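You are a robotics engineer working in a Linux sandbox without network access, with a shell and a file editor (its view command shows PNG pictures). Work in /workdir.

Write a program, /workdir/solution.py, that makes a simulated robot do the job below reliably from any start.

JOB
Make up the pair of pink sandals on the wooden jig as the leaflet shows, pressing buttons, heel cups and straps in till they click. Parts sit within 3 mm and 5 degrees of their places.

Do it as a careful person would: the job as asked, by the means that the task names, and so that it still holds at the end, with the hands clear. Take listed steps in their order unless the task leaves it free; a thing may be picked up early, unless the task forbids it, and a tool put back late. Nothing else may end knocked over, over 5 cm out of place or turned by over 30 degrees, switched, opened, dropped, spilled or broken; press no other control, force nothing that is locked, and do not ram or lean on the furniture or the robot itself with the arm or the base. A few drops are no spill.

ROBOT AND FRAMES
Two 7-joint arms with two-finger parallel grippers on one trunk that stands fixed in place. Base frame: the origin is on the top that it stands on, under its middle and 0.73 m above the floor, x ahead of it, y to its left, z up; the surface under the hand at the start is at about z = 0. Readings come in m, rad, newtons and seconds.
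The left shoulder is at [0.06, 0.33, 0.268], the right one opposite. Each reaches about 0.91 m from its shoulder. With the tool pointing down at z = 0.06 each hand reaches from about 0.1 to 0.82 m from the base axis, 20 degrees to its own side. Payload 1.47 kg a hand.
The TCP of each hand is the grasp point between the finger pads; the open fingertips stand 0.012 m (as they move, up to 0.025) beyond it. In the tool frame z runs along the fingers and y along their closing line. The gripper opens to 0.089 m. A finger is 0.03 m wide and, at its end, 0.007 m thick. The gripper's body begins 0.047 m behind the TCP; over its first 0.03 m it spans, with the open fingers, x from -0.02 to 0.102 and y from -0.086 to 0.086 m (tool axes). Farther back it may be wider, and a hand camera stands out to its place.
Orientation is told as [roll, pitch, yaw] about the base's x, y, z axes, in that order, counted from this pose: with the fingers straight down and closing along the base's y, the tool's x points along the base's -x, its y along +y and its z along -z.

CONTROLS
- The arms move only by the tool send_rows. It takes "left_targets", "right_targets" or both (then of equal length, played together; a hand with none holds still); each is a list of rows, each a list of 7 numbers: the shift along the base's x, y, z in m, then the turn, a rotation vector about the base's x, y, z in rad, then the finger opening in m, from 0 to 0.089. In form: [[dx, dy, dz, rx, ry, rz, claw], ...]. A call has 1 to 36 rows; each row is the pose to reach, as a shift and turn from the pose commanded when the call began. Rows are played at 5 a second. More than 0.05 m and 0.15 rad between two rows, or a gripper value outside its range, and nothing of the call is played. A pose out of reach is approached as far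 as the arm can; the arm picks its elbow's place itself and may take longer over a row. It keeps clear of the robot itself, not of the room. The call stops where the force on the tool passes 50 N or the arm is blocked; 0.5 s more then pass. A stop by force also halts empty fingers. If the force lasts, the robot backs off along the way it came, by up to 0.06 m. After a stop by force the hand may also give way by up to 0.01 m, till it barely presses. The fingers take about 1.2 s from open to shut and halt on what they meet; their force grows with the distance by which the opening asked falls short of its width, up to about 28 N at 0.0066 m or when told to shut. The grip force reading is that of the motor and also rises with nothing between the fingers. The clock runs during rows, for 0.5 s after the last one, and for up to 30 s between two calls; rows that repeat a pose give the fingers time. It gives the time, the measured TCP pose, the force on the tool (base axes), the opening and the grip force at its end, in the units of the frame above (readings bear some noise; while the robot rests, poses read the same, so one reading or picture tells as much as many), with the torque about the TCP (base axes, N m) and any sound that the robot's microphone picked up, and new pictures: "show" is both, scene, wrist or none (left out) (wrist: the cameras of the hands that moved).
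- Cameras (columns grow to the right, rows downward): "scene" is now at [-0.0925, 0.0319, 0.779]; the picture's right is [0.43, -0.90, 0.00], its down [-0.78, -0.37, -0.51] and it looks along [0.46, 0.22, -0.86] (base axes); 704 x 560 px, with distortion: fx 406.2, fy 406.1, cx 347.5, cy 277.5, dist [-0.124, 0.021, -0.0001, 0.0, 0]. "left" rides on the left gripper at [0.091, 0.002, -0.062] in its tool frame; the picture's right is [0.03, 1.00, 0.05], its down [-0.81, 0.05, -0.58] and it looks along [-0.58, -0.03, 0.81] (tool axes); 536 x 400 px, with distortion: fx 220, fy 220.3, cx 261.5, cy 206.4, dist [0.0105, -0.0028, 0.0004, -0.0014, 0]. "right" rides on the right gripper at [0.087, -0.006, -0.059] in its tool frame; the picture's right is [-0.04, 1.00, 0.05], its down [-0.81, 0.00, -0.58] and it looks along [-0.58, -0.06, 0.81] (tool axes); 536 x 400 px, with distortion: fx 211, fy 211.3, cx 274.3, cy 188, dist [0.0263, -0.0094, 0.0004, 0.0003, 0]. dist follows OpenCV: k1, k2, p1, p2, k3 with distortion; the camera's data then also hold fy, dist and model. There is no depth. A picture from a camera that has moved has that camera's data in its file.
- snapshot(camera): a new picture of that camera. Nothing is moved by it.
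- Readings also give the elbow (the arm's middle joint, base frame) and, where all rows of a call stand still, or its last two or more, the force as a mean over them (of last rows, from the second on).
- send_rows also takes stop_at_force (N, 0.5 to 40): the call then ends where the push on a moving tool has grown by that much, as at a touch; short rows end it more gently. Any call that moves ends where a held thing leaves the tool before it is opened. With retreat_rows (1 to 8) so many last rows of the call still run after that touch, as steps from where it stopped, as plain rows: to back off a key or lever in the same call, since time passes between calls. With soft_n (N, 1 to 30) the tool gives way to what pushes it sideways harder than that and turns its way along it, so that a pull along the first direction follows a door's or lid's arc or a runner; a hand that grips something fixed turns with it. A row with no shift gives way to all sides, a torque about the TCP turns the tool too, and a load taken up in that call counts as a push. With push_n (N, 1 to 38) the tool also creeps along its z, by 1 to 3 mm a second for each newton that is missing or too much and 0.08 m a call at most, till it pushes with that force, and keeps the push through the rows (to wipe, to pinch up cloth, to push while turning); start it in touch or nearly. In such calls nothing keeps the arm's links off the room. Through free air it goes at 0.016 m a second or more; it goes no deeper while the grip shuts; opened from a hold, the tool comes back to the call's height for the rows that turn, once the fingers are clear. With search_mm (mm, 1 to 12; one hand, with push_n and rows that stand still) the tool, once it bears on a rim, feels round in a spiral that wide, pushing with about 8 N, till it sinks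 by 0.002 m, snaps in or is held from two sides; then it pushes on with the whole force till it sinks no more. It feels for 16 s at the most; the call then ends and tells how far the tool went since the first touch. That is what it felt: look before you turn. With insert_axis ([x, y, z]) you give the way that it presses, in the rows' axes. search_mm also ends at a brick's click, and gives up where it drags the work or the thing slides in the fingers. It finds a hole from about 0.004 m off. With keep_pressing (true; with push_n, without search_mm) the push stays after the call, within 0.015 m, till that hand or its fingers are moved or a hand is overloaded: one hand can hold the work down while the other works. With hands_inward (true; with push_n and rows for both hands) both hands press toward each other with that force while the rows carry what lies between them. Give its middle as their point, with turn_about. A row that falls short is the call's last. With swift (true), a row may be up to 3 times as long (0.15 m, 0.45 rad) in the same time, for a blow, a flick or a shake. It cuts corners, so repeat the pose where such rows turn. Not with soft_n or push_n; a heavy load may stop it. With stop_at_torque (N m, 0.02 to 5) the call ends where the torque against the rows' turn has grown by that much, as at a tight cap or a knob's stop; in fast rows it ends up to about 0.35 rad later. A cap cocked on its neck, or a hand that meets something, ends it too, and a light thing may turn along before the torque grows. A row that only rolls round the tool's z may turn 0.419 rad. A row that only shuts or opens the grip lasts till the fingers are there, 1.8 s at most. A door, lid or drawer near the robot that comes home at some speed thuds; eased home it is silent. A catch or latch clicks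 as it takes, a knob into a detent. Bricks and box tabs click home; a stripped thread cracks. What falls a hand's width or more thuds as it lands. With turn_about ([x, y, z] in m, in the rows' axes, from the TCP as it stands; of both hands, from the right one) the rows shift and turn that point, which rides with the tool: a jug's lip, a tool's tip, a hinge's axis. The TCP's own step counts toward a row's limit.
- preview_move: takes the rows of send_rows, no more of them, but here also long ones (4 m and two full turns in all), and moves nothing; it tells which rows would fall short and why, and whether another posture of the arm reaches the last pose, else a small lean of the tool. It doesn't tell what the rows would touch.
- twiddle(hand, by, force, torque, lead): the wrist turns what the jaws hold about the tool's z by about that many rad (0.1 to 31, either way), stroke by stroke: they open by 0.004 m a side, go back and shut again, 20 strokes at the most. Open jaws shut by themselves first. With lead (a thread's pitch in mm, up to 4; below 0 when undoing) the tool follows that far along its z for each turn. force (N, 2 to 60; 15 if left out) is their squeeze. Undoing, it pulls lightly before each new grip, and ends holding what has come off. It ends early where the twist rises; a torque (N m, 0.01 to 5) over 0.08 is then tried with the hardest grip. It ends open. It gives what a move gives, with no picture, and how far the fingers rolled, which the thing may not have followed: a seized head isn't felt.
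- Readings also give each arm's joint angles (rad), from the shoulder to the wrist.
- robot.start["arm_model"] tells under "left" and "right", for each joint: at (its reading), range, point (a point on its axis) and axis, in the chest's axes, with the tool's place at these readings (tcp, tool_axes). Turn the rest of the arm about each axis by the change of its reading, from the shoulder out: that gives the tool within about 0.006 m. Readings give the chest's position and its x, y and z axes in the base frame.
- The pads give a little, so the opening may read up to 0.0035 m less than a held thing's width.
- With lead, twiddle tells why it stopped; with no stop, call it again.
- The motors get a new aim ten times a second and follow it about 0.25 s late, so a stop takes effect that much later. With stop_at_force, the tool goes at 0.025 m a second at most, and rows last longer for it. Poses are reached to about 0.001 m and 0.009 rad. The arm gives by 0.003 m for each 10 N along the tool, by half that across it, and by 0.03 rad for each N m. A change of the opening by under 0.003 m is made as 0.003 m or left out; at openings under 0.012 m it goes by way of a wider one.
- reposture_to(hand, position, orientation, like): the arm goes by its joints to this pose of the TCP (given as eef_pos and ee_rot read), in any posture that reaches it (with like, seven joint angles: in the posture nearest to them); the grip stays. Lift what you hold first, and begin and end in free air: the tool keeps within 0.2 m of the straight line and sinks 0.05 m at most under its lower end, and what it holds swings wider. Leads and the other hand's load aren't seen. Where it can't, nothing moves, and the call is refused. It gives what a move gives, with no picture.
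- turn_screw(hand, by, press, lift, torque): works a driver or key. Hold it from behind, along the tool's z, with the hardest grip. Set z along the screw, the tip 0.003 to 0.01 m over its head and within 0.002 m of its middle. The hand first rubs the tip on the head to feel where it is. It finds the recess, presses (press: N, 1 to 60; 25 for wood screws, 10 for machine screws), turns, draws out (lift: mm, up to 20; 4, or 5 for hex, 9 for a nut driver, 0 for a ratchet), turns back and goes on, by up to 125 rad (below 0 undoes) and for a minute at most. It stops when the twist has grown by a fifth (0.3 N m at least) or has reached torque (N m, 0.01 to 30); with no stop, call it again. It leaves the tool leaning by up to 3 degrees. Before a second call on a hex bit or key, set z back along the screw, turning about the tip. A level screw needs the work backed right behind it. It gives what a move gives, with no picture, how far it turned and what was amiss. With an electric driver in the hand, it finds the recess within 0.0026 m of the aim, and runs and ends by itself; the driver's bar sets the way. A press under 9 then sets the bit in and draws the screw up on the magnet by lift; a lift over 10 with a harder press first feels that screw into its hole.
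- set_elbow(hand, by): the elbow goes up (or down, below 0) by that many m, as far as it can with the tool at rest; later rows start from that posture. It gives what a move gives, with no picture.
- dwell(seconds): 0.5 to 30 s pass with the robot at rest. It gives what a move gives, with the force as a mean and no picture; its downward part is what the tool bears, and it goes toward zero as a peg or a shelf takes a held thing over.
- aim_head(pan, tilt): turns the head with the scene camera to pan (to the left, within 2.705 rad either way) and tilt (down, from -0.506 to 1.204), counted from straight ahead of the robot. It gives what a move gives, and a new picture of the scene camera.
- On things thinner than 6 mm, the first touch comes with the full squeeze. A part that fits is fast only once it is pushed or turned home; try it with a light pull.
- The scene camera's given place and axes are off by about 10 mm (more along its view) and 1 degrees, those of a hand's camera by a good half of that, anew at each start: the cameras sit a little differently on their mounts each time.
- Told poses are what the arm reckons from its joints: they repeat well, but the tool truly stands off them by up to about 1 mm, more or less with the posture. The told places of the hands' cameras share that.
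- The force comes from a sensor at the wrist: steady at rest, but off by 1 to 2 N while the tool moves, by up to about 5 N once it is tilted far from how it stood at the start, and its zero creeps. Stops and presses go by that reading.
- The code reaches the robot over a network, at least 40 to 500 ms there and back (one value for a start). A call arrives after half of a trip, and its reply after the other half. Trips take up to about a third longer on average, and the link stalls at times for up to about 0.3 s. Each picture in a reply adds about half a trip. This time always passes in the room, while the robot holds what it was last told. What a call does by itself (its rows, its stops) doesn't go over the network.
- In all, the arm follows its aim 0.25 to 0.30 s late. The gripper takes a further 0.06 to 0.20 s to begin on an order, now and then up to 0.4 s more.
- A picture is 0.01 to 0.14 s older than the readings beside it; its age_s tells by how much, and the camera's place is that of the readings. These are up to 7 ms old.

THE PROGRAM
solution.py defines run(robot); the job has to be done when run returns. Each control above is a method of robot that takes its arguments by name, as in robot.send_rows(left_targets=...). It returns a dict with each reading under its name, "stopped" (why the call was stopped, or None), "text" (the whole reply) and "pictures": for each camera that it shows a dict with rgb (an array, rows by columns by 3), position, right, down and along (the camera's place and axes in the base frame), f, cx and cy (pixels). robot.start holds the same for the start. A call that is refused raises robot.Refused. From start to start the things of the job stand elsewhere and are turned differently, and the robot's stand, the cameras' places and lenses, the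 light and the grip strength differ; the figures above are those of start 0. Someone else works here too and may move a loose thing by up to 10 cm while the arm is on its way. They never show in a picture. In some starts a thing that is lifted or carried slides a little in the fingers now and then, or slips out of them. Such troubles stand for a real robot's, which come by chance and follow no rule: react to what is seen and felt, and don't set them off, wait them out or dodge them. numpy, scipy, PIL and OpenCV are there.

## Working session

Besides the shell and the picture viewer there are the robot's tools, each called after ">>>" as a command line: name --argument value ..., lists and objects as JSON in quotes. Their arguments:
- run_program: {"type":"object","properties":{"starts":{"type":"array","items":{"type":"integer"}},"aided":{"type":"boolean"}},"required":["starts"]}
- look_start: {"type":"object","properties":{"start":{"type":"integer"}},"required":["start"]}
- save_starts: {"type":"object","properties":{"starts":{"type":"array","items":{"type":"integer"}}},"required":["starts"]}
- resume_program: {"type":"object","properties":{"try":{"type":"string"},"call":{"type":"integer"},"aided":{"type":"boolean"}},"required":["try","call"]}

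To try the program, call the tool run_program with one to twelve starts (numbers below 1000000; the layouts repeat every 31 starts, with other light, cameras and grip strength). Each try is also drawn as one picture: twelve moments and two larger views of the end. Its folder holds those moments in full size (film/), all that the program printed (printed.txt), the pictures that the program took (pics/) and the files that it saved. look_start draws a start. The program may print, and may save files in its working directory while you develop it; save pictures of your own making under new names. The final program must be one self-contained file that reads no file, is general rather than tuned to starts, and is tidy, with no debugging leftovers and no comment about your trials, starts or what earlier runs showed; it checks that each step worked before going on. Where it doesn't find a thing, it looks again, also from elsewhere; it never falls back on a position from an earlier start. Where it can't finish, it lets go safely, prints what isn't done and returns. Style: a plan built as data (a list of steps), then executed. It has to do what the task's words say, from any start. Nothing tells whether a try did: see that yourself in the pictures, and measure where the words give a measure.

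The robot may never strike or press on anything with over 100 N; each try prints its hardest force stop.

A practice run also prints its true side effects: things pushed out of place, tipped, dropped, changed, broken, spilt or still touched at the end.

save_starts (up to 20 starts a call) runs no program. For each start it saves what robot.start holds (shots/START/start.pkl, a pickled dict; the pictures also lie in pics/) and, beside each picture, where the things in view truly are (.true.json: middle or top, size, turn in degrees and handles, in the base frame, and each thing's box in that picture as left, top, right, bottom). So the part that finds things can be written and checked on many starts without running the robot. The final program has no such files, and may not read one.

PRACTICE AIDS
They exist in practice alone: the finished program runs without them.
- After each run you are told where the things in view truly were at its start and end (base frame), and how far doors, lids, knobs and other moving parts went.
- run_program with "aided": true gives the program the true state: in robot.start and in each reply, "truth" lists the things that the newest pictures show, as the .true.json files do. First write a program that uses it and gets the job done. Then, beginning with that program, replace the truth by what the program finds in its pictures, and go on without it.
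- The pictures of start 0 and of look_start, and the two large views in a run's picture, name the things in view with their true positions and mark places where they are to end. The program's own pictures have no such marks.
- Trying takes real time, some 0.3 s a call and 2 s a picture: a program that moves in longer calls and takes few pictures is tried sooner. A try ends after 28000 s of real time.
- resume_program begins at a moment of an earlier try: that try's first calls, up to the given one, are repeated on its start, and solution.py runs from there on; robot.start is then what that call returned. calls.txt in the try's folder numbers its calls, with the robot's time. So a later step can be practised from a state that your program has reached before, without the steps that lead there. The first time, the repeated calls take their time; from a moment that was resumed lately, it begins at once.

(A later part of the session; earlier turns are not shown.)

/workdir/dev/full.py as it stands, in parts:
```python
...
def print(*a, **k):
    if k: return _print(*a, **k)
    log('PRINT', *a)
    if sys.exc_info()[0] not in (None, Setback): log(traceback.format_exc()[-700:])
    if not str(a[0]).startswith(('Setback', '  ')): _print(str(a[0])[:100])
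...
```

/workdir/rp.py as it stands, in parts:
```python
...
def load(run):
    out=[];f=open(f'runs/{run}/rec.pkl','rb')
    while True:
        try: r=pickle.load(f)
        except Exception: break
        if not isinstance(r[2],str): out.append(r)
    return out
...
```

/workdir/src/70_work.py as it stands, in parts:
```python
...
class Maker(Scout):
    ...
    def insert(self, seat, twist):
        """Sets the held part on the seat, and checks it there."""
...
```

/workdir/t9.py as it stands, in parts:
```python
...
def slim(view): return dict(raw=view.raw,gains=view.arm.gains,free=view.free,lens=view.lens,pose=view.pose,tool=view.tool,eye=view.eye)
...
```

View /workdir/runs/032_start102/film.png

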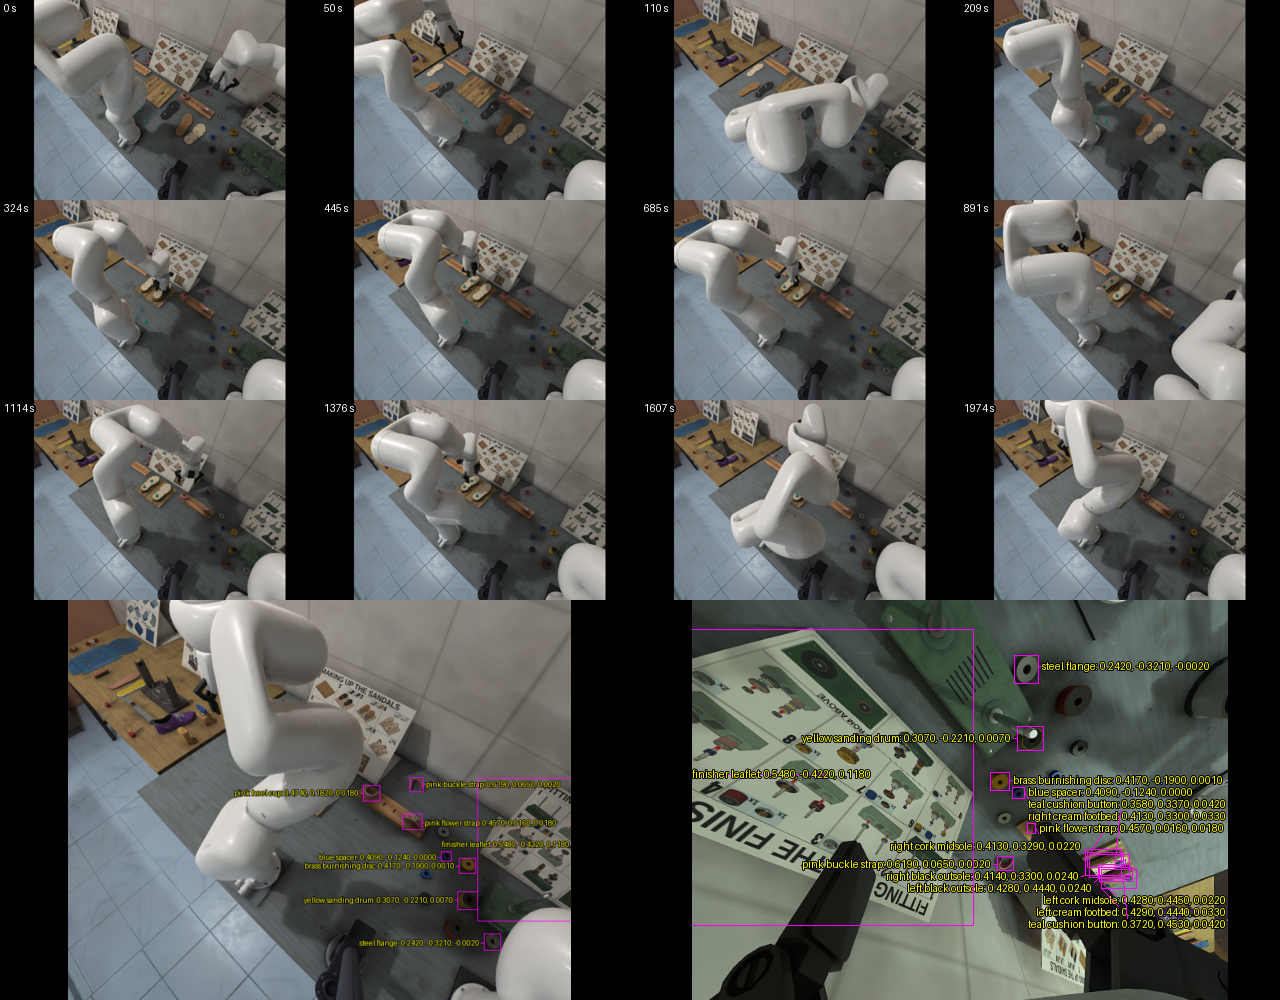

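```bash
cd /workdir && cat rp.py | head -30; cat > /tmp/a.py <<'E'
import sys; sys.path.insert(0,'/workdir')
import rp, numpy as np
np.set_printoptions(suppress=True,precision=3,linewidth=200)
R=rp.load(sys.argv[1])
for n in map(int,sys.argv[3:]):
    name,kw,r=R[n]; h=sys.argv[2]
    print(n,name,{k:(np.array(v)[[0,-1]],len(v)) if 'targets' in k else v for k,v in kw.items()})
    if isinstance(r,dict) and 't' in r: print('  ',r['t'],r[h+'_eef_pos'],r[h+'_ee_rot'],r[h+'_joint angles'],r[h+'_ft_force'],r['stopped']); print('  ',r['text'].split('\n')[0][:300])
    else: print(r)
E
python /tmp/a.py 032_start102 right 383 384 385 386 387
```

```text
import pickle,sys,cv2,numpy as np
def load(run):
    out=[];f=open(f'runs/{run}/rec.pkl','rb')
    while True:
        try: r=pickle.load(f)
        except Exception: break
        if not isinstance(r[2],str): out.append(r)
    return out
if __name__=='__main__':
    # rp.py run cols scale calls...
    R=load(sys.argv[1]);cols=int(sys.argv[2]);sc=float(sys.argv[3]);ims=[]
    for n in map(int,sys.argv[4:]):
        while not R[n][2].get('pictures'): n-=1
        im=list(R[n][2]['pictures'].values())[0]['rgb'][...,::-1].copy();im=cv2.resize(im,(int(536*sc),int(400*sc)),interpolation=cv2.INTER_CUBIC if sc>1 else cv2.INTER_AREA)
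        cv2.putText(im,str(n),(4,16),0,.55,(0,255,255),2);ims.append(im)
    ims+=[ims[0]*0]*(-len(ims)%cols);cv2.imwrite('v/a.png',np.vstack([np.hstack(ims[i:i+cols]) for i in range(0,len(ims),cols)]))
383 snapshot {'camera': 'right'}
{'stopped': None, 'text': 'taken', 'taken': '', 'truth': [{'name': 'left black outsole', 'centre': [0.428, 0.444, 0.024], 'size': [0.169, 0.068, 0.035], 'yaw': -8.0, 'tilt': 0, 'foot_top_z': [0.007, 0.042]}, {'name': 'left cork midsole', 'centre': [0.428, 0.445, 0.022], 'size': [0.169, 0.068, 0.013], 'yaw': -8.0, 'tilt': 0, 'foot_top_z': [0.016, 0.028]}, {'name': 'left cream footbed', 'centre': [0.429, 0.444, 0.033], 'size': [0.169, 0.068, 0.009], 'yaw': -8.0, 'tilt': 0, 'foot_top_z': [0.028, 0.037]}, {'name': 'right black outsole', 'centre': [0.413, 0.33, 0.024], 'size': [0.169, 0.068, 0.035], 'yaw': -8.0, 'tilt': 0, 'foot_top_z': [0.007, 0.042]}, {'name': 'right cork midsole', 'centre': [0.413, 0.329, 0.022], 'size': [0.169, 0.068, 0.013], 'yaw': -9.0, 'tilt': 0, 'foot_top_z': [0.016, 0.028]}, {'name': 'right cream footbed', 'centre': [0.413, 0.33, 0.033], 'size': [0.169, 0.068, 0.009], 'yaw': -8.0, 'tilt': 0, 'foot_top_z': [0.028, 0.037]}, {'name': 'teal cushion button', 'centre': [0.446, 0.443, 0.042], 'size': [0.022, 0.022, 0.009], 'yaw': -105.0, 'tilt': 0, 'foot_top_z': [0.037, 0.047]}, {'name': 'teal cushion button', 'centre': [0.372, 0.453, 0.042], 'size': [0.022, 0.022, 0.009], 'yaw': 6.0, 'tilt': 0, 'foot_top_z': [0.037, 0.047]}, {'name': 'pink heel cup', 'centre': [0.711, 0.641, 0.013], 'size': [0.045, 0.044, 0.04], 'yaw': -81.0, 'tilt': 0, 'foot_top_z': [-0.007, 0.033]}, {'name': 'pink buckle strap', 'centre': [0.616, 0.615, 0.002], 'size': [0.018, 0.044, 0.051], 'yaw': 165.0, 'tilt': 90, 'foot_top_z': [-0.007, 0.012]}, {'name':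 'pink flower strap', 'centre': [0.635, 0.774, 0.003], 'size': [0.02, 0.059, 0.04], 'yaw': 25.0, 'tilt': 88, 'foot_top_z': [-0.008, 0.014]}, {'name': 'teal cushion button', 'centre': [0.172, 0.37, -0.002], 'size': [0.022, 0.022, 0.009], 'yaw': 144.0, 'tilt': 0, 'foot_top_z': [-0.007, 0.002]}, {'name': 'teal cushion button', 'centre': [0.177, 0.304, 0.032], 'size': [0.022, 0.022, 0.009], 'yaw': -39.0, 'tilt': 1, 'foot_top_z': [0.027, 0.037]}, {'name': 'pink heel cup', 'centre': [0.474, 0.182, 0.018], 'size': [0.045, 0.044, 0.04], 'yaw': -8.0, 'tilt': 0, 'foot_top_z': [-0.002, 0.038]}, {'name': 'pink buckle strap', 'centre': [0.619, 0.065, 0.002], 'size': [0.018, 0.044, 0.051], 'yaw': -69.0, 'tilt': 90, 'foot_top_z': [-0.007, 0.012]}, {'name': 'pink flower strap', 'centre': [0.457, 0.016, 0.018], 'size': [0.02, 0.059, 0.04], 'yaw': -8.0, 'tilt': 0, 'foot_top_z': [-0.002, 0.037]}], 'pictures': {'right': {'position': array([0.264, 0.251, 0.068]), 'right': array([-0.481, -0.873,  0.08 ]), 'down': array([-0.371,  0.285,  0.884]), 'along': array([-0.794,  0.396, -0.461]), 'f': 171.4, 'cx': 265.4, 'cy': 199.4, 'fy': 171.2, 'dist': array([ 0.036, -0.008,  0.001,  0.001,  0.   ]), 'model': 'radial', 'age_s': 0.132, 'rgb': array([[[106, 123, 118],
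        [108, 126, 120],
        [105, 124, 118],
        ...,
        [ 58,  66,  62],
        [ 59,  67,  63],
        [ 58,  66,  62]],

       [[105, 122, 118],
        [106, 123, 118],
        [105, 124, 118],
        ...,
        [ 58,  66,  62],
        [ 59,  68,  63],
        [ 59,  68,  65]],

       [[105, 122, 119],
        [105, 123, 119],
        [104, 124, 118],
        ...,
        [ 57,  66,  62],
        [ 58,  67,  63],
        [ 59,  68,  64]],

       ...,

       [[145, 114,  81],
        [144, 113,  79],
        [143, 113,  79],
        ...,
        [141, 138, 116],
        [140, 137, 114],
        [139, 137, 114]],

       [[146, 115,  82],
        [147, 116,  82],
        [145, 114,  80],
        ...,
        [142, 140, 116],
        [141, 139, 115],
        [141, 137, 115]],

       [[148, 117,  83],
        [149, 117,  84],
        [144, 114,  81],
        ...,
        [142, 139, 115],
        [142, 139, 116],
        [143, 139, 116]]], shape=(400, 536, 3), dtype=uint8)}}}
384 preview_move {'right_targets': (array([[-0.   , -0.   , -0.   , -0.002, -0.   , -0.   ,  0.014],
       [ 0.205, -0.094,  0.   , -0.013, -0.024,  4.173,  0.014]]), 19)}
{'stopped': None, 'text': 'every row is in reach', 'every row is in reach': '', 'truth': [{'name': 'left black outsole', 'centre': [0.428, 0.444, 0.024], 'size': [0.169, 0.068, 0.035], 'yaw': -8.0, 'tilt': 0, 'foot_top_z': [0.007, 0.042]}, {'name': 'left cork midsole', 'centre': [0.428, 0.445, 0.022], 'size': [0.169, 0.068, 0.013], 'yaw': -8.0, 'tilt': 0, 'foot_top_z': [0.016, 0.028]}, {'name': 'left cream footbed', 'centre': [0.429, 0.444, 0.033], 'size': [0.169, 0.068, 0.009], 'yaw': -8.0, 'tilt': 0, 'foot_top_z': [0.028, 0.037]}, {'name': 'right black outsole', 'centre': [0.413, 0.33, 0.024], 'size': [0.169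, 0.068, 0.035], 'yaw': -8.0, 'tilt': 0, 'foot_top_z': [0.007, 0.042]}, {'name': 'right cork midsole', 'centre': [0.413, 0.329, 0.022], 'size': [0.169, 0.068, 0.013], 'yaw': -9.0, 'tilt': 0, 'foot_top_z': [0.016, 0.028]}, {'name': 'right cream footbed', 'centre': [0.413, 0.33, 0.033], 'size': [0.169, 0.068, 0.009], 'yaw': -8.0, 'tilt': 0, 'foot_top_z': [0.028, 0.037]}, {'name': 'teal cushion button', 'centre': [0.446, 0.443, 0.042], 'size': [0.022, 0.022, 0.009], 'yaw': -105.0, 'tilt': 0, 'foot_top_z': [0.037, 0.047]}, {'name': 'teal cushion button', 'centre': [0.372, 0.453, 0.042], 'size': [0.022, 0.022, 0.009], 'yaw': 6.0, 'tilt': 0, 'foot_top_z': [0.037, 0.047]}, {'name': 'pink heel cup', 'centre': [0.711, 0.641, 0.013], 'size': [0.045, 0.044, 0.04], 'yaw': -81.0, 'tilt': 0, 'foot_top_z': [-0.007, 0.033]}, {'name': 'pink buckle strap', 'centre': [0.616, 0.615, 0.002], 'size': [0.018, 0.044, 0.051], 'yaw': 165.0, 'tilt': 90, 'foot_top_z': [-0.007, 0.012]}, {'name': 'pink flower strap', 'centre': [0.635, 0.774, 0.003], 'size': [0.02, 0.059, 0.04], 'yaw': 25.0, 'tilt': 88, 'foot_top_z': [-0.008, 0.014]}, {'name': 'teal cushion button', 'centre': [0.172, 0.37, -0.002], 'size': [0.022, 0.022, 0.009], 'yaw': 144.0, 'tilt': 0, 'foot_top_z': [-0.007, 0.002]}, {'name': 'teal cushion button', 'centre': [0.177, 0.304, 0.032], 'size': [0.022, 0.022, 0.009], 'yaw': -39.0, 'tilt': 1, 'foot_top_z': [0.027, 0.037]}, {'name': 'pink heel cup', 'centre': [0.474, 0.182, 0.018], 'size': [0.045, 0.044, 0.04], 'yaw': -8.0, 'tilt': 0, 'foot_top_z': [-0.002, 0.038]}, {'name': 'pink buckle strap', 'centre': [0.619, 0.065, 0.002], 'size': [0.018, 0.044, 0.051], 'yaw': -69.0, 'tilt': 90, 'foot_top_z': [-0.007, 0.012]}, {'name': 'pink flower strap', 'centre': [0.457, 0.016, 0.018], 'size': [0.02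, 0.059, 0.04], 'yaw': -8.0, 'tilt': 0, 'foot_top_z': [-0.002, 0.037]}], 'pictures': {}}
385 send_rows {'right_targets': (array([[-0.   , -0.   , -0.   , -0.002, -0.   , -0.   ,  0.014],
       [ 0.203, -0.131,  0.1  , -0.013, -0.704,  3.637,  0.014]]), 36)}
   476.6 [0.1745, 0.1335, 0.3255] [-0.36, 0.278, -2.73] [-0.972, 0.463, 2.412, 2.243, -0.456, 0.834, 1.199] [0.0, 0.1, -0.4] stopped in row 16 (right hand): the held thing left the tool; the commanded pose is now the measured one
   t: 476.6
386 send_rows {'right_targets': (array([[-0.   , -0.   , -0.   , -0.   , -0.   ,  0.   ,  0.014],
       [-0.   , -0.   , -0.   , -0.   , -0.   ,  0.   ,  0.014]]), 1)}
   477.5 [0.1747, 0.1336, 0.3255] [-0.36, 0.276, -2.731] [-0.972, 0.461, 2.41, 2.241, -0.454, 0.836, 1.199] [0.1, -0.3, -0.5] None
   t: 477.5
387 send_rows {'right_targets': (array([[0.   , 0.   , 0.   , 0.   , 0.   , 0.   , 0.032],
       [0.   , 0.   , 0.   , 0.   , 0.   , 0.   , 0.032]]), 1)}
   478.7 [0.1747, 0.1336, 0.3254] [-0.36, 0.276, -2.731] [-0.972, 0.461, 2.41, 2.241, -0.454, 0.836, 1.199] [-0.2, -0.2, -0.4] None
   t: 478.7
```

```bash
cd /workdir && python /tmp/a.py 032_start103 right 377 379 381 382;  python /tmp/a.py 032_start103 left 409 411 414 415 416 417
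```

```text
377 send_rows {'right_targets': (array([[ 0.011,  0.028,  0.013,  0.055, -0.044,  0.12 ,  0.053],
       [-0.257,  0.632, -0.23 ,  0.595,  0.143,  1.835,  0.053]]), 21)}
   486.1 [0.164, 0.3022, 0.0903] [-0.004, -0.527, 2.754] [-1.361, -0.878, 2.356, 1.45, 1.182, 1.302, 1.059] [-2.0, -0.6, 0.3] None
   t: 486.1
379 preview_move {'right_targets': (array([[-0.   ,  0.   , -0.03 ,  0.001,  0.001,  0.   ,  0.053],
       [-0.001,  0.   , -0.06 ,  0.001,  0.001,  0.001,  0.053]]), 2)}
{'stopped': None, 'text': 'every row is in reach', 'every row is in reach': '', 'truth': [{'name': 'left black outsole', 'centre': [0.455, 0.357, 0.03], 'size': [0.172, 0.069, 0.036], 'yaw': -9.0, 'tilt': 0, 'foot_top_z': [0.012, 0.048]}, {'name': 'left cork midsole', 'centre': [0.455, 0.357, 0.028], 'size': [0.172, 0.069, 0.013], 'yaw': -9.0, 'tilt': 0, 'foot_top_z': [0.021, 0.034]}, {'name': 'left cream footbed', 'centre': [0.455, 0.357, 0.039], 'size': [0.172, 0.069, 0.009], 'yaw': -9.0, 'tilt': 0, 'foot_top_z': [0.034, 0.043]}, {'name': 'right black outsole', 'centre': [0.434, 0.241, 0.03], 'size': [0.172, 0.069, 0.036], 'yaw': -10.0, 'tilt': 0, 'foot_top_z': [0.012, 0.048]}, {'name': 'right cork midsole', 'centre': [0.434, 0.241, 0.028], 'size': [0.172, 0.069, 0.013], 'yaw': -11.0, 'tilt': 0, 'foot_top_z': [0.021, 0.034]}, {'name': 'right cream footbed', 'centre': [0.434, 0.242, 0.039], 'size': [0.172, 0.069, 0.009], 'yaw': -11.0, 'tilt': 0, 'foot_top_z': [0.034, 0.043]}, {'name': 'teal cushion button', 'centre': [0.472, 0.355, 0.048], 'size': [0.023, 0.023, 0.009], 'yaw': -153.0, 'tilt': 0, 'foot_top_z': [0.043, 0.053]}, {'name': 'teal cushion button', 'centre': [0.398, 0.367, 0.048], 'size': [0.023, 0.023, 0.009], 'yaw': 101.0, 'tilt': 0, 'foot_top_z': [0.043, 0.053]}, {'name':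 'pink heel cup', 'centre': [0.557, 0.476, 0.023], 'size': [0.046, 0.045, 0.041], 'yaw': -10.0, 'tilt': 0, 'foot_top_z': [0.003, 0.044]}, {'name': 'pink buckle strap', 'centre': [0.577, 0.555, 0.029], 'size': [0.019, 0.045, 0.051], 'yaw': -10.0, 'tilt': 0, 'foot_top_z': [0.003, 0.054]}, {'name': 'pink flower strap', 'centre': [0.676, 0.631, 0.008], 'size': [0.021, 0.061, 0.041], 'yaw': -137.0, 'tilt': 88, 'foot_top_z': [-0.003, 0.02]}, {'name': 'teal cushion button', 'centre': [0.201, 0.365, 0.003], 'size': [0.023, 0.023, 0.009], 'yaw': -123.0, 'tilt': 0, 'foot_top_z': [-0.001, 0.008]}, {'name': 'teal cushion button', 'centre': [0.162, 0.303, 0.003], 'size': [0.023, 0.023, 0.009], 'yaw': -161.0, 'tilt': 0, 'foot_top_z': [-0.001, 0.008]}, {'name': 'pink heel cup', 'centre': [0.649, -0.06, 0.019], 'size': [0.046, 0.045, 0.041], 'yaw': -84.0, 'tilt': 0, 'foot_top_z': [-0.001, 0.04]}, {'name': 'pink buckle strap', 'centre': [0.48, 0.013, 0.029], 'size': [0.019, 0.045, 0.051], 'yaw': -10.0, 'tilt': 0, 'foot_top_z': [0.003, 0.054]}, {'name': 'pink flower strap', 'centre': [0.648, -0.141, 0.008], 'size': [0.021, 0.061, 0.041], 'yaw': -10.0, 'tilt': 88, 'foot_top_z': [-0.003, 0.02]}], 'pictures': {}}
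381 send_rows {'right_targets': (array([[-0.001,  0.   ,  0.   ,  0.001,  0.001, -0.   ,  0.033],
       [-0.001,  0.   , -0.04 ,  0.001,  0.001, -0.   ,  0.033]]), 4)}
   489.7 [0.163, 0.3019, 0.0891] [-0.005, -0.527, 2.763] [-1.363, -0.881, 2.358, 1.447, 1.18, 1.306, 1.052] [-2.0, -0.7, 0.8] None
   t: 489.7
382 send_rows {'right_targets': (array([[-0.   ,  0.   , -0.005,  0.   ,  0.   , -0.   ,  0.033],
       [-0.002,  0.   , -0.059,  0.001,  0.003, -0.002,  0.033]]), 12), 'stop_at_force': 6}
   490.6 [0.1631, 0.3019, 0.0892] [-0.005, -0.527, 2.763] [-1.363, -0.881, 2.358, 1.447, 1.18, 1.306, 1.052] [-2.0, -0.7, 0.7] None
   t: 490.6
409 send_rows {'left_targets': (array([[ 0.   ,  0.   ,  0.   , -0.   , -0.   , -0.   ,  0.015],
       [ 0.   ,  0.   ,  0.   , -0.   , -0.   , -0.   ,  0.015]]), 1)}
   527.0 [0.1632, 0.3026, 0.031] [0.0, -0.527, 2.948] [-0.075, -0.353, 0.368, 3.047, 0.178, 0.965, -0.098] [-1.7, -0.6, -0.1] None
   t: 527.0
411 send_rows {'left_targets': (array([[0.   , 0.   , 0.011, 0.   , 0.   , 0.   , 0.015],
       [0.   , 0.   , 0.022, 0.001, 0.001, 0.   , 0.015]]), 2)}
   529.2 [0.1631, 0.3027, 0.0426] [0.0, -0.527, 2.948] [-0.065, -0.421, 0.358, 3.044, 0.183, 1.035, -0.106] [-2.2, -0.3, -0.1] None
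   t: 529.2
414 send_rows {'left_targets': (array([[-0.   , -0.   , -0.018, -0.001, -0.   , -0.   ,  0.015],
       [ 0.235, -0.18 ,  0.005, -0.015, -0.001, -2.423,  0.015]]), 20)}
   534.6 [0.3992, 0.1221, 0.0478] [0.002, -0.513, 0.522] [0.145, 0.122, 0.55, 2.56, -1.145, 0.602, -0.922] [0.0, 0.0, 0.0] None
   t: 534.6
415 snapshot {'camera': 'left'}
{'stopped': None, 'text': 'taken', 'taken': '', 'truth': [{'name': 'left black outsole', 'centre': [0.455, 0.357, 0.03], 'size': [0.172, 0.069, 0.036], 'yaw': -9.0, 'tilt': 0, 'foot_top_z': [0.012, 0.048]}, {'name': 'left cork midsole', 'centre': [0.455, 0.357, 0.028], 'size': [0.172, 0.069, 0.013], 'yaw': -9.0, 'tilt': 0, 'foot_top_z': [0.021, 0.034]}, {'name': 'left cream footbed', 'centre': [0.455, 0.357, 0.039], 'size': [0.172, 0.069, 0.009], 'yaw': -9.0, 'tilt': 0, 'foot_top_z': [0.034, 0.043]}, {'name': 'right black outsole', 'centre': [0.434, 0.241, 0.03], 'size': [0.172, 0.069, 0.036], 'yaw': -10.0, 'tilt': 0, 'foot_top_z': [0.012, 0.048]}, {'name': 'right cork midsole', 'centre': [0.434, 0.241, 0.028], 'size': [0.172, 0.069, 0.013], 'yaw': -11.0, 'tilt': 0, 'foot_top_z': [0.021, 0.034]}, {'name': 'right cream footbed', 'centre': [0.434, 0.242, 0.039], 'size': [0.172, 0.069, 0.009], 'yaw': -11.0, 'tilt': 0, 'foot_top_z': [0.034, 0.043]}, {'name': 'teal cushion button', 'centre': [0.472, 0.355, 0.048], 'size': [0.023, 0.023, 0.009], 'yaw': -153.0, 'tilt': 0, 'foot_top_z': [0.043, 0.053]}, {'name': 'teal cushion button', 'centre': [0.398, 0.367, 0.048], 'size': [0.023, 0.023, 0.009], 'yaw': 101.0, 'tilt': 0, 'foot_top_z': [0.043, 0.053]}, {'name': 'pink heel cup', 'centre': [0.557, 0.476, 0.023], 'size': [0.046, 0.045, 0.041], 'yaw': -10.0, 'tilt': 0, 'foot_top_z': [0.003, 0.044]}, {'name': 'pink buckle strap', 'centre':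 [0.577, 0.555, 0.029], 'size': [0.019, 0.045, 0.051], 'yaw': -10.0, 'tilt': 0, 'foot_top_z': [0.003, 0.054]}, {'name': 'pink flower strap', 'centre': [0.676, 0.631, 0.008], 'size': [0.021, 0.061, 0.041], 'yaw': -137.0, 'tilt': 88, 'foot_top_z': [-0.003, 0.02]}, {'name': 'teal cushion button', 'centre': [0.201, 0.365, 0.003], 'size': [0.023, 0.023, 0.009], 'yaw': -123.0, 'tilt': 0, 'foot_top_z': [-0.001, 0.008]}, {'name': 'teal cushion button', 'centre': [0.401, 0.123, 0.023], 'size': [0.023, 0.023, 0.009], 'yaw': 58.0, 'tilt': 1, 'foot_top_z': [0.018, 0.028]}, {'name': 'pink heel cup', 'centre': [0.649, -0.06, 0.019], 'size': [0.046, 0.045, 0.041], 'yaw': -84.0, 'tilt': 0, 'foot_top_z': [-0.001, 0.04]}, {'name': 'pink buckle strap', 'centre': [0.48, 0.013, 0.029], 'size': [0.019, 0.045, 0.051], 'yaw': -10.0, 'tilt': 0, 'foot_top_z': [0.003, 0.054]}, {'name': 'pink flower strap', 'centre': [0.648, -0.141, 0.008], 'size': [0.021, 0.061, 0.041], 'yaw': -10.0, 'tilt': 88, 'foot_top_z': [-0.003, 0.02]}], 'pictures': {'left': {'position': array([0.305, 0.069, 0.058]), 'right': array([-0.54 ,  0.841, -0.016]), 'down': array([0.372, 0.256, 0.892]), 'along': array([ 0.755,  0.476, -0.452]), 'f': 219.9, 'cx': 265.2, 'cy': 195.0, 'fy': 220.0, 'dist': array([ 0.013,  0.011,  0.001, -0.   ,  0.   ]), 'model': 'radial', 'age_s': 0.042, 'rgb': array([[[ 74,  83,  83],
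        [ 75,  84,  83],
        [ 74,  82,  83],
        ...,
        [137, 152, 157],
        [137, 152, 157],
        [137, 151, 155]],

       [[ 73,  83,  83],
        [ 74,  84,  84],
        [ 74,  83,  83],
        ...,
        [137, 153, 158],
        [136, 152, 157],
        [137, 152, 156]],

       [[ 74,  83,  83],
        [ 75,  84,  82],
        [ 74,  83,  82],
        ...,
        [137, 154, 159],
        [137, 153, 157],
        [137, 153, 157]],

       ...,

       [[ 90,  99,  97],
        [ 88,  96,  94],
        [ 91,  99,  98],
        ...,
        [149, 136,  95],
        [149, 135,  94],
        [150, 137,  95]],

       [[ 89,  97,  96],
        [ 87,  95,  94],
        [ 89,  97,  96],
        ...,
        [150, 136,  95],
        [150, 135,  95],
        [150, 136,  94]],

       [[ 92, 101,  98],
        [ 91,  99,  96],
        [ 86,  96,  94],
        ...,
        [149, 134,  96],
        [148, 133,  94],
        [150, 135,  94]]], shape=(400, 536, 3), dtype=uint8)}}}
416 send_rows {'left_targets': (array([[-0.001, -0.   , -0.013,  0.004, -0.006,  0.   ,  0.015],
       [-0.002, -0.001, -0.025,  0.008, -0.013,  0.001,  0.015]]), 2)}
   536.2 [0.3972, 0.1216, 0.028] [0.0, -0.527, 0.525] [0.168, 0.199, 0.532, 2.543, -1.262, 0.623, -0.803] [0.0, 0.7, 1.6] stopped in row 2 (left hand): the force on the tool passed its limit at 63 N (the readings are from after the stop); the commanded pose is now the measured one
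   t: 536.2
417 preview_move {'left_targets': (array([[ 0.   ,  0.   ,  0.001, -0.   , -0.001,  0.001,  0.015],
       [-0.231,  0.181,  0.036,  0.009, -0.001,  2.424,  0.015]]), 19)}
{'stopped': None, 'text': 'every row is in reach', 'every row is in reach': '', 'truth': [{'name': 'left black outsole', 'centre': [0.455, 0.357, 0.03], 'size': [0.172, 0.069, 0.036], 'yaw': -9.0, 'tilt': 0, 'foot_top_z': [0.012, 0.048]}, {'name': 'left cork midsole', 'centre': [0.455, 0.357, 0.028], 'size': [0.172, 0.069, 0.013], 'yaw': -9.0, 'tilt': 0, 'foot_top_z': [0.021, 0.034]}, {'name': 'left cream footbed', 'centre': [0.455, 0.357, 0.039], 'size': [0.172, 0.069, 0.009], 'yaw': -9.0, 'tilt': 0, 'foot_top_z': [0.034, 0.043]}, {'name': 'right black outsole', 'centre': [0.434, 0.241, 0.03], 'size': [0.172, 0.069, 0.036], 'yaw': -10.0, 'tilt': 0, 'foot_top_z': [0.012, 0.048]}, {'name': 'right cork midsole', 'centre': [0.434, 0.241, 0.028], 'size': [0.172, 0.069, 0.013], 'yaw': -11.0, 'tilt': 0, 'foot_top_z': [0.021, 0.034]}, {'name': 'right cream footbed', 'centre': [0.434, 0.242, 0.039], 'size': [0.172, 0.069, 0.009], 'yaw': -11.0, 'tilt': 0, 'foot_top_z': [0.034, 0.043]}, {'name': 'teal cushion button', 'centre': [0.472, 0.355, 0.048], 'size': [0.023, 0.023, 0.009], 'yaw': -153.0, 'tilt': 0, 'foot_top_z': [0.043, 0.053]}, {'name': 'teal cushion button', 'centre': [0.398, 0.367, 0.048], 'size': [0.023, 0.023, 0.009], 'yaw': 101.0, 'tilt': 0, 'foot_top_z': [0.043, 0.053]}, {'name': 'pink heel cup', 'centre': [0.557, 0.476, 0.023], 'size': [0.046, 0.045, 0.041], 'yaw': -10.0, 'tilt': 0, 'foot_top_z': [0.003, 0.044]}, {'name': 'pink buckle strap', 'centre': [0.577, 0.555, 0.029], 'size': [0.019, 0.045, 0.051], 'yaw': -10.0, 'tilt': 0, 'foot_top_z': [0.003, 0.054]}, {'name': 'pink flower strap',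 'centre': [0.676, 0.631, 0.008], 'size': [0.021, 0.061, 0.041], 'yaw': -137.0, 'tilt': 88, 'foot_top_z': [-0.003, 0.02]}, {'name': 'teal cushion button', 'centre': [0.201, 0.365, 0.003], 'size': [0.023, 0.023, 0.009], 'yaw': -123.0, 'tilt': 0, 'foot_top_z': [-0.001, 0.008]}, {'name': 'teal cushion button', 'centre': [0.399, 0.123, 0.003], 'size': [0.023, 0.023, 0.009], 'yaw': 58.0, 'tilt': 0, 'foot_top_z': [-0.001, 0.008]}, {'name': 'pink heel cup', 'centre': [0.649, -0.06, 0.019], 'size': [0.046, 0.045, 0.041], 'yaw': -84.0, 'tilt': 0, 'foot_top_z': [-0.001, 0.04]}, {'name': 'pink buckle strap', 'centre': [0.48, 0.013, 0.029], 'size': [0.019, 0.045, 0.051], 'yaw': -10.0, 'tilt': 0, 'foot_top_z': [0.003, 0.054]}, {'name': 'pink flower strap', 'centre': [0.648, -0.141, 0.008], 'size': [0.021, 0.061, 0.041], 'yaw': -10.0, 'tilt': 88, 'foot_top_z': [-0.003, 0.02]}], 'pictures': {}}
```

```bash
cd /workdir
cat > c.py <<'E'
import sys, rp, numpy as np
np.set_printoptions(suppress=True,precision=3,linewidth=200)
R=rp.load(sys.argv[1]); h=sys.argv[2]
for n in map(int,sys.argv[3:]):
    name,kw,r=R[n]
    print(n,name,{k:(np.array(v)[-1],len(v)) if 'targets' in k else v for k,v in kw.items()})
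    if 't' in r: print('  ',r['t'],r[h+'_eef_pos'],r[h+'_ee_rot'],r[h+'_joint angles'],r[h+'_ft_force'],r['stopped'])
    else: print('  ',r['text'][:300])
E
cat > t26.py <<'E'
import sys,glob,rp,numpy as np,pickle,os
np.set_printoptions(suppress=True,precision=2,linewidth=200)
# slim records (no pictures)
for d in sorted(glob.glob('runs/'+sys.argv[1])):
    f=d+'/slim.pkl'
    if not os.path.exists(f):
        R=rp.load(d[5:]); R=[(a,b,{k:v for k,v in c.items() if k not in('pictures','truth')}) for a,b,c in R]; pickle.dump(R,open(f,'wb'))
    R=pickle.load(open(f,'rb')); last=R[0][2]; prev=None
    for n,(name,kw,r) in enumerate(R):
        if name=='send_rows':
            h='left' if 'left_targets' in kw else 'right'; rows=kw[h+'_targets']
            dq=np.array(r[h+'_joint angles'])-last[h+'_joint angles']
            txt=[l for l in r['text'].split('\n') if 'postur' in l or 'body' in l]
            slow=r['t']-last['t']-len(rows)*.2
            if txt or (slow>9 and 'stop_at_force' not in kw and prev=='preview_move' and 0) or abs(dq[2])>1.2:
                print(d[5:],n,h,len(rows),round(slow),'HOLD' if last[h+'_gripper_force']>2 else '',np.array(last[h+'_joint angles']),np.array(r[h+'_joint angles']),np.array(r[h+'_eef_pos']),'body' if txt else '')
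        if name=='reposture_to': print(d[5:],n,'reposture',kw['hand'],'HOLD' if last[kw['hand']+'_gripper_force']>2 else '')
        if 't' in r: last=r
        prev=name
E
OMP_NUM_THREADS=1 python t26.py '0[23][24]_*'
```

```text
Traceback (most recent call last):
  File "/workdir/t26.py", line 7, in <module>
    R=rp.load(d[5:]); R=[(a,b,{k:v for k,v in c.items() if k not in('pictures','truth')}) for a,b,c in R]; pickle.dump(R,open(f,'wb'))
  File "/workdir/rp.py", line 3, in load
    out=[];f=open(f'runs/{run}/rec.pkl','rb')
             ~~~~^^^^^^^^^^^^^^^^^^^^^^^^^^^^
FileNotFoundError: [Errno 2] No such file or directory: 'runs/022_start43/rec.pkl'
```

```bash
cd /workdir && sed -i "s|    f=d+'/slim.pkl'|    f=d+'/slim.pkl'\n    if not os.path.exists(f) and not os.path.exists(d+'/rec.pkl'): continue|" t26.py && OMP_NUM_THREADS=1 python t26.py '0[23][24]_*' | cut -c1-200 | head -70
```

```text
024_start100 756 left 22 1 HOLD [-1.32  0.42  0.15  2.28  1.17  1.1  -2.64] [-0.65 -0.41  1.4   2.77 -0.19  0.56 -1.21] [0.35 0.21 0.06] 
024_start120 510 right 17 2  [ 0.03  0.5   0.83  2.59  0.16 -0.57 -0.56] [-2.53  0.68  2.33  2.14 -0.48  1.51  0.29] [ 0.37 -0.51  0.32] 
024_start120 560 right 34 1 HOLD [-1.32 -0.92  2.3   1.52  1.05  0.99  1.74] [ 0.45  0.57  0.4   1.8  -0.03  0.99  0.83] [0.4  0.07 0.06] 
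024_start120 1195 left 21 16  [ 1.08 -1.01 -1.06  1.94 -0.59  1.83 -1.76] [ 1.93 -1.07 -2.41  1.22 -0.9   0.36  0.24] [0.67 0.86 0.15] 
024_start120 1199 left 23 1  [ 1.93 -1.07 -2.41  1.22 -0.9   0.36  0.24] [ 0.71 -0.36 -0.36  2.59 -0.55  0.76  1.26] [0.44 0.24 0.18] 
024_start93 489 right 18 1  [-2.1   0.63  2.37  2.15 -0.43  1.48  2.68] [ 0.51  0.69  0.89  1.97 -0.26  0.39  2.4 ] [0.15 0.28 0.1 ] 
024_start93 699 left 36 1 HOLD [ 1.8  -1.42 -2.    1.34 -0.17  0.68 -1.49] [ 0.14  0.15 -0.73  1.75  0.14  1.19 -0.06] [0.52 0.6  0.28] 
024_start94 553 right 32 2 HOLD [-0.72 -0.66  1.98  2.17  0.82  0.86  1.38] [ 0.92  0.93  0.3   1.04 -0.27  1.2  -2.23] [0.38 0.28 0.1 ] 
024_start95 504 reposture left HOLD
024_start95 603 left 17 1  [ 0.05 -0.53 -0.65  2.15 -0.31  1.43 -1.96] [ 0.82  0.02  0.55  2.49 -0.36  1.11 -0.2 ] [0.18 0.06 0.08] 
024_start97 100 right 8 1  [-1.13 -0.68  0.81  2.15  0.48  1.51  1.8 ] [-2.   -0.58  2.04  1.83  0.67  1.07  1.88] [ 0.6  -0.2   0.16] 
024_start97 187 right 27 1  [-2.57  0.86  2.25  2.12 -0.64  1.63 -1.65] [ 0.98  1.12  0.68  0.9  -0.64  1.29  0.41] [0.26 0.34 0.08] 
024_start98 270 left 19 1  [-0.49 -0.41 -0.24  2.17 -0.1   1.38  0.79] [ 0.36 -0.26  1.    2.68  0.38  0.65  2.19] [0.14 0.   0.08] 
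024_start99 392 right 20 2  [-1.32 -0.83  0.89  2.13  0.61  1.61  1.67] [-1.3  -0.83  2.23  1.61  1.13  1.43  0.76] [0.18 0.23 0.09] 
024_start99 403 right 19 4  [-1.31 -0.84  2.25  1.61  1.13  1.41  0.74] [-1.03 -0.57  0.69  2.16  0.36  1.45  1.16] [ 0.42 -0.37  0.32] 
024_start99 565 left 2 0 HOLD [-0.58 -0.44  0.22  3.06  0.16  1.01 -0.03] [-0.58 -0.47  0.22  3.06  0.16  1.04 -0.03] [0.16 0.37 0.05] body
024_start99 751 left 28 6  [-0.25 -0.45  0.29  2.79  0.17  0.78  2.95] [-0.33 -1.16 -1.8   2.83 -0.36  0.76 -1.73] [0.19 0.57 0.08] 
024_start99 763 left 21 1 HOLD [-0.27 -1.15 -1.91  2.82 -0.41  0.7  -1.75] [-0.24  0.52 -0.68  1.99  0.66  1.28  0.28] [0.39 0.61 0.06] 
024_start99 976 left 22 1 HOLD [ 0.76 -1.05 -2.18  2.76 -0.81 -0.32 -0.93] [-0.07  0.66 -0.81  1.85  0.56  1.39 -0.1 ] [0.4  0.6  0.06] 
032_start102 373 right 20 1  [-1.2  -0.73  0.84  2.14  0.53  1.54  1.75] [-1.34 -0.87  2.33  1.51  1.23  1.23  1.1 ] [0.18 0.3  0.09] 
032_start102 542 left 36 1  [ 2.09 -1.03 -2.11  1.17 -0.87  1.35 -2.2 ] [-0.12  0.53 -0.47  1.53  0.19  1.04  2.27] [0.6  0.64 0.18] 
032_start102 632 left 36 1  [ 2.21 -1.11 -2.16  0.9  -0.87  1.43 -2.3 ] [-0.47  0.59 -0.05  1.35 -0.05  1.09  2.39] [0.63 0.66 0.19] 
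032_start102 812 left 16 1  [ 1.67  0.8  -2.28  2.37  0.36  0.91  0.44] [-0.29 -0.93 -0.59  2.53 -0.49  1.03  0.04] [0.25 0.63 0.32] 
032_start102 828 left 36 2  [ 2.08 -1.03 -2.09  1.17 -0.89  1.36 -2.19] [-0.1   0.53 -0.49  1.54  0.2   1.03  2.26] [0.6  0.64 0.19] 
032_start102 918 left 36 1  [ 2.08 -1.02 -2.1   1.18 -0.88  1.35 -2.19] [-0.11  0.53 -0.48  1.54  0.2   1.03  2.26] [0.6  0.64 0.18] 
032_start102 1008 left 36 2  [ 2.21 -1.14 -2.12  0.88 -0.92  1.45 -2.31] [-0.42  0.49 -0.08  1.44 -0.09  1.07  2.31] [0.62 0.65 0.22] 
032_start102 1196 left 10 1  [ 1.35  0.55 -2.22  2.06  0.74  1.6  -2.01] [ 0.76 -0.46 -0.95  1.99 -0.16  1.59 -2.23] [0.4  0.44 0.32] 
032_start102 1302 left 36 2  [ 2.18 -1.2  -1.96  0.87 -1.07  1.51 -2.27] [-0.27  0.5  -0.27  1.44  0.01  1.07  2.26] [0.62 0.64 0.23] 
032_start103 377 right 21 2  [-1.23 -0.76  0.86  2.14  0.55  1.56  1.73] [-1.36 -0.88  2.36  1.45  1.18  1.3   1.06] [0.16 0.3  0.09] 
032_start103 381 right 4 0  [-1.36 -0.88  2.36  1.45  1.18  1.31  1.05] [-1.36 -0.88  2.36  1.45  1.18  1.31  1.05] [0.16 0.3  0.09] body
032_start103 382 right 12 -1  [-1.36 -0.88  2.36  1.45  1.18  1.31  1.05] [-1.36 -0.88  2.36  1.45  1.18  1.31  1.05] [0.16 0.3  0.09] body
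032_start103 384 right 24 1  [-1.36 -0.88  2.36  1.45  1.18  1.31  1.05] [-1.12 -0.52  0.58  2.17  0.29  1.42  1.51] [ 0.39 -0.46  0.32] 
032_start103 411 left 2 1 HOLD [-0.07 -0.42  0.36  3.04  0.18  1.03 -0.11] [-0.07 -0.42  0.36  3.04  0.18  1.03 -0.11] [0.16 0.3  0.04] body
032_start103 420 left 2 1 HOLD [-0.05 -0.51  0.33  3.01  0.17  1.15 -0.11] [-0.05 -0.5   0.33  3.01  0.17  1.15 -0.11] [0.17 0.3  0.06] body
032_start103 421 left 16 -2 HOLD [-0.05 -0.5   0.33  3.01  0.17  1.15 -0.11] [-0.05 -0.5   0.33  3.01  0.17  1.15 -0.11] [0.17 0.3  0.06] body
032_start103 445 reposture left 
032_start104 90 left 19 3  [ 1.69  0.99 -1.06  1.83  0.63  0.29  0.53] [ 1.5   0.55 -2.49  2.16  0.33  1.43  0.35] [0.31 0.58 0.32] 
032_start104 126 left 16 2  [ 2.67  0.83 -2.41  2.84  0.68  1.37 -2.89] [ 1.19 -0.9  -0.52  2.97 -0.48  1.08 -0.47] [0.23 0.19 0.13] 
032_start104 200 left 12 2 HOLD [ 1.52 -0.5  -2.2   2.2  -0.63  0.73 -0.37] [ 0.58  0.24 -0.96  2.27  0.29  0.74 -0.75] [0.49 0.49 0.1 ] 
032_start104 443 left 19 5 HOLD [ 1.76 -0.47 -1.89  2.25 -0.62  0.84 -2.07] [ 0.24 -0.55 -0.58  2.92 -0.3   1.25  0.2 ] [0.19 0.37 0.08] 
032_start104 624 left 15 8  [ 2.27  0.34 -2.16  2.58  0.4   0.79 -0.43] [ 0.01  1.14 -0.91  1.19  0.5   0.8   0.77] [0.66 0.76 0.09] 
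```

```bash
cd /workdir && python c.py 032_start102 right 370 371 372 373 382 384 385; python - <<'E'
import pickle,numpy as np
np.set_printoptions(suppress=True,precision=3,linewidth=200)
R=pickle.load(open('runs/032_start102/slim.pkl','rb'))
print(np.array(R[385][1]['right_targets'])[::2,:6])
print(R[385][2]['text'].split('\n')[-3:])
print(R[0][2]['arm_model']['right']['range'])
E
```

```text
370 preview_move {'left_targets': (array([-0.132,  0.141,  0.229,  0.004, -0.001,  0.503,  0.   ]), 7)}
   every row is in reach
371 send_rows {'left_targets': (array([-0.132,  0.141,  0.229,  0.004, -0.001,  0.503,  0.   ]), 7)}
   457.8 [0.4198, -0.3299, 0.3203] [0.0, -0.005, 0.875] [-1.199, -0.735, 0.845, 2.142, 0.531, 1.543, 1.749] [-0.1, -0.3, 0.0] None
372 preview_move {'right_targets': (array([-0.242,  0.632, -0.235,  0.585,  0.091,  1.719,  0.052]), 20)}
   every row is in reach
373 send_rows {'right_targets': (array([-0.242,  0.632, -0.235,  0.585,  0.091,  1.719,  0.052]), 20)}
   462.7 [0.1788, 0.3026, 0.085] [-0.019, -0.524, 2.639] [-1.339, -0.867, 2.335, 1.513, 1.232, 1.227, 1.103] [-0.1, 0.3, -0.2] None
382 send_rows {'right_targets': (array([ 0.   ,  0.   ,  0.023, -0.005, -0.003,  0.001,  0.014]), 2)}
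   472.4 [0.1774, 0.3026, 0.0598] [-0.014, -0.519, 2.639] [-1.353, -0.906, 2.363, 1.51, 1.253, 1.199, 1.082] [-0.2, 0.1, -0.5] None
384 preview_move {'right_targets': (array([ 0.205, -0.094,  0.   , -0.013, -0.024,  4.173,  0.014]), 19)}
   every row is in reach
385 send_rows {'right_targets': (array([ 0.203, -0.131,  0.1  , -0.013, -0.704,  3.637,  0.014]), 36)}
   476.6 [0.1745, 0.1335, 0.3255] [-0.36, 0.278, -2.73] [-0.972, 0.463, 2.412, 2.243, -0.456, 0.834, 1.199] [0.0, 0.1, -0.4] stopped in row 16 (right hand): the held thing left the tool; the commanded pose is now the measured one
[[-0.    -0.    -0.    -0.002 -0.    -0.   ]
 [-0.016 -0.058 -0.    -0.002 -0.    -0.   ]
 [-0.031 -0.116 -0.    -0.002 -0.    -0.   ]
 [-0.036 -0.154  0.031  0.054 -0.12   0.112]
 [-0.034 -0.179  0.085  0.136 -0.306  0.293]
 [-0.027 -0.181  0.144  0.211 -0.488  0.47 ]
 [-0.017 -0.176  0.202  0.272 -0.653  0.633]
 [-0.005 -0.171  0.259  0.321 -0.812  0.792]
 [ 0.014 -0.154  0.313  0.356 -0.967  0.952]
 [ 0.041 -0.138  0.364  0.373 -1.122  1.13 ]
 [ 0.072 -0.158  0.407  0.36  -1.282  1.361]
 [ 0.109 -0.178  0.42   0.308 -1.396  1.632]
 [ 0.145 -0.185  0.399  0.236 -1.437  1.931]
 [ 0.173 -0.182  0.356  0.164 -1.41   2.246]
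 [ 0.189 -0.176  0.301  0.102 -1.33   2.565]
 [ 0.196 -0.169  0.242  0.053 -1.204  2.884]
 [ 0.194 -0.164  0.182  0.017 -1.034  3.199]
 [ 0.2   -0.143  0.128 -0.005 -0.829  3.491]]
['head pan, tilt: [0.595, 1.007]', 'heard: thud', 'stopped in row 16 (right hand): the held thing left the tool; the commanded pose is now the measured one']
[[-3.05433, 3.05433], [-2.02458, 2.05949], [-3.05433, 3.05433], [-0.05236, 3.15905], [-3.05433, 3.05433], [-1.65806, 3.10669], [-3.05433, 3.05433]]
```

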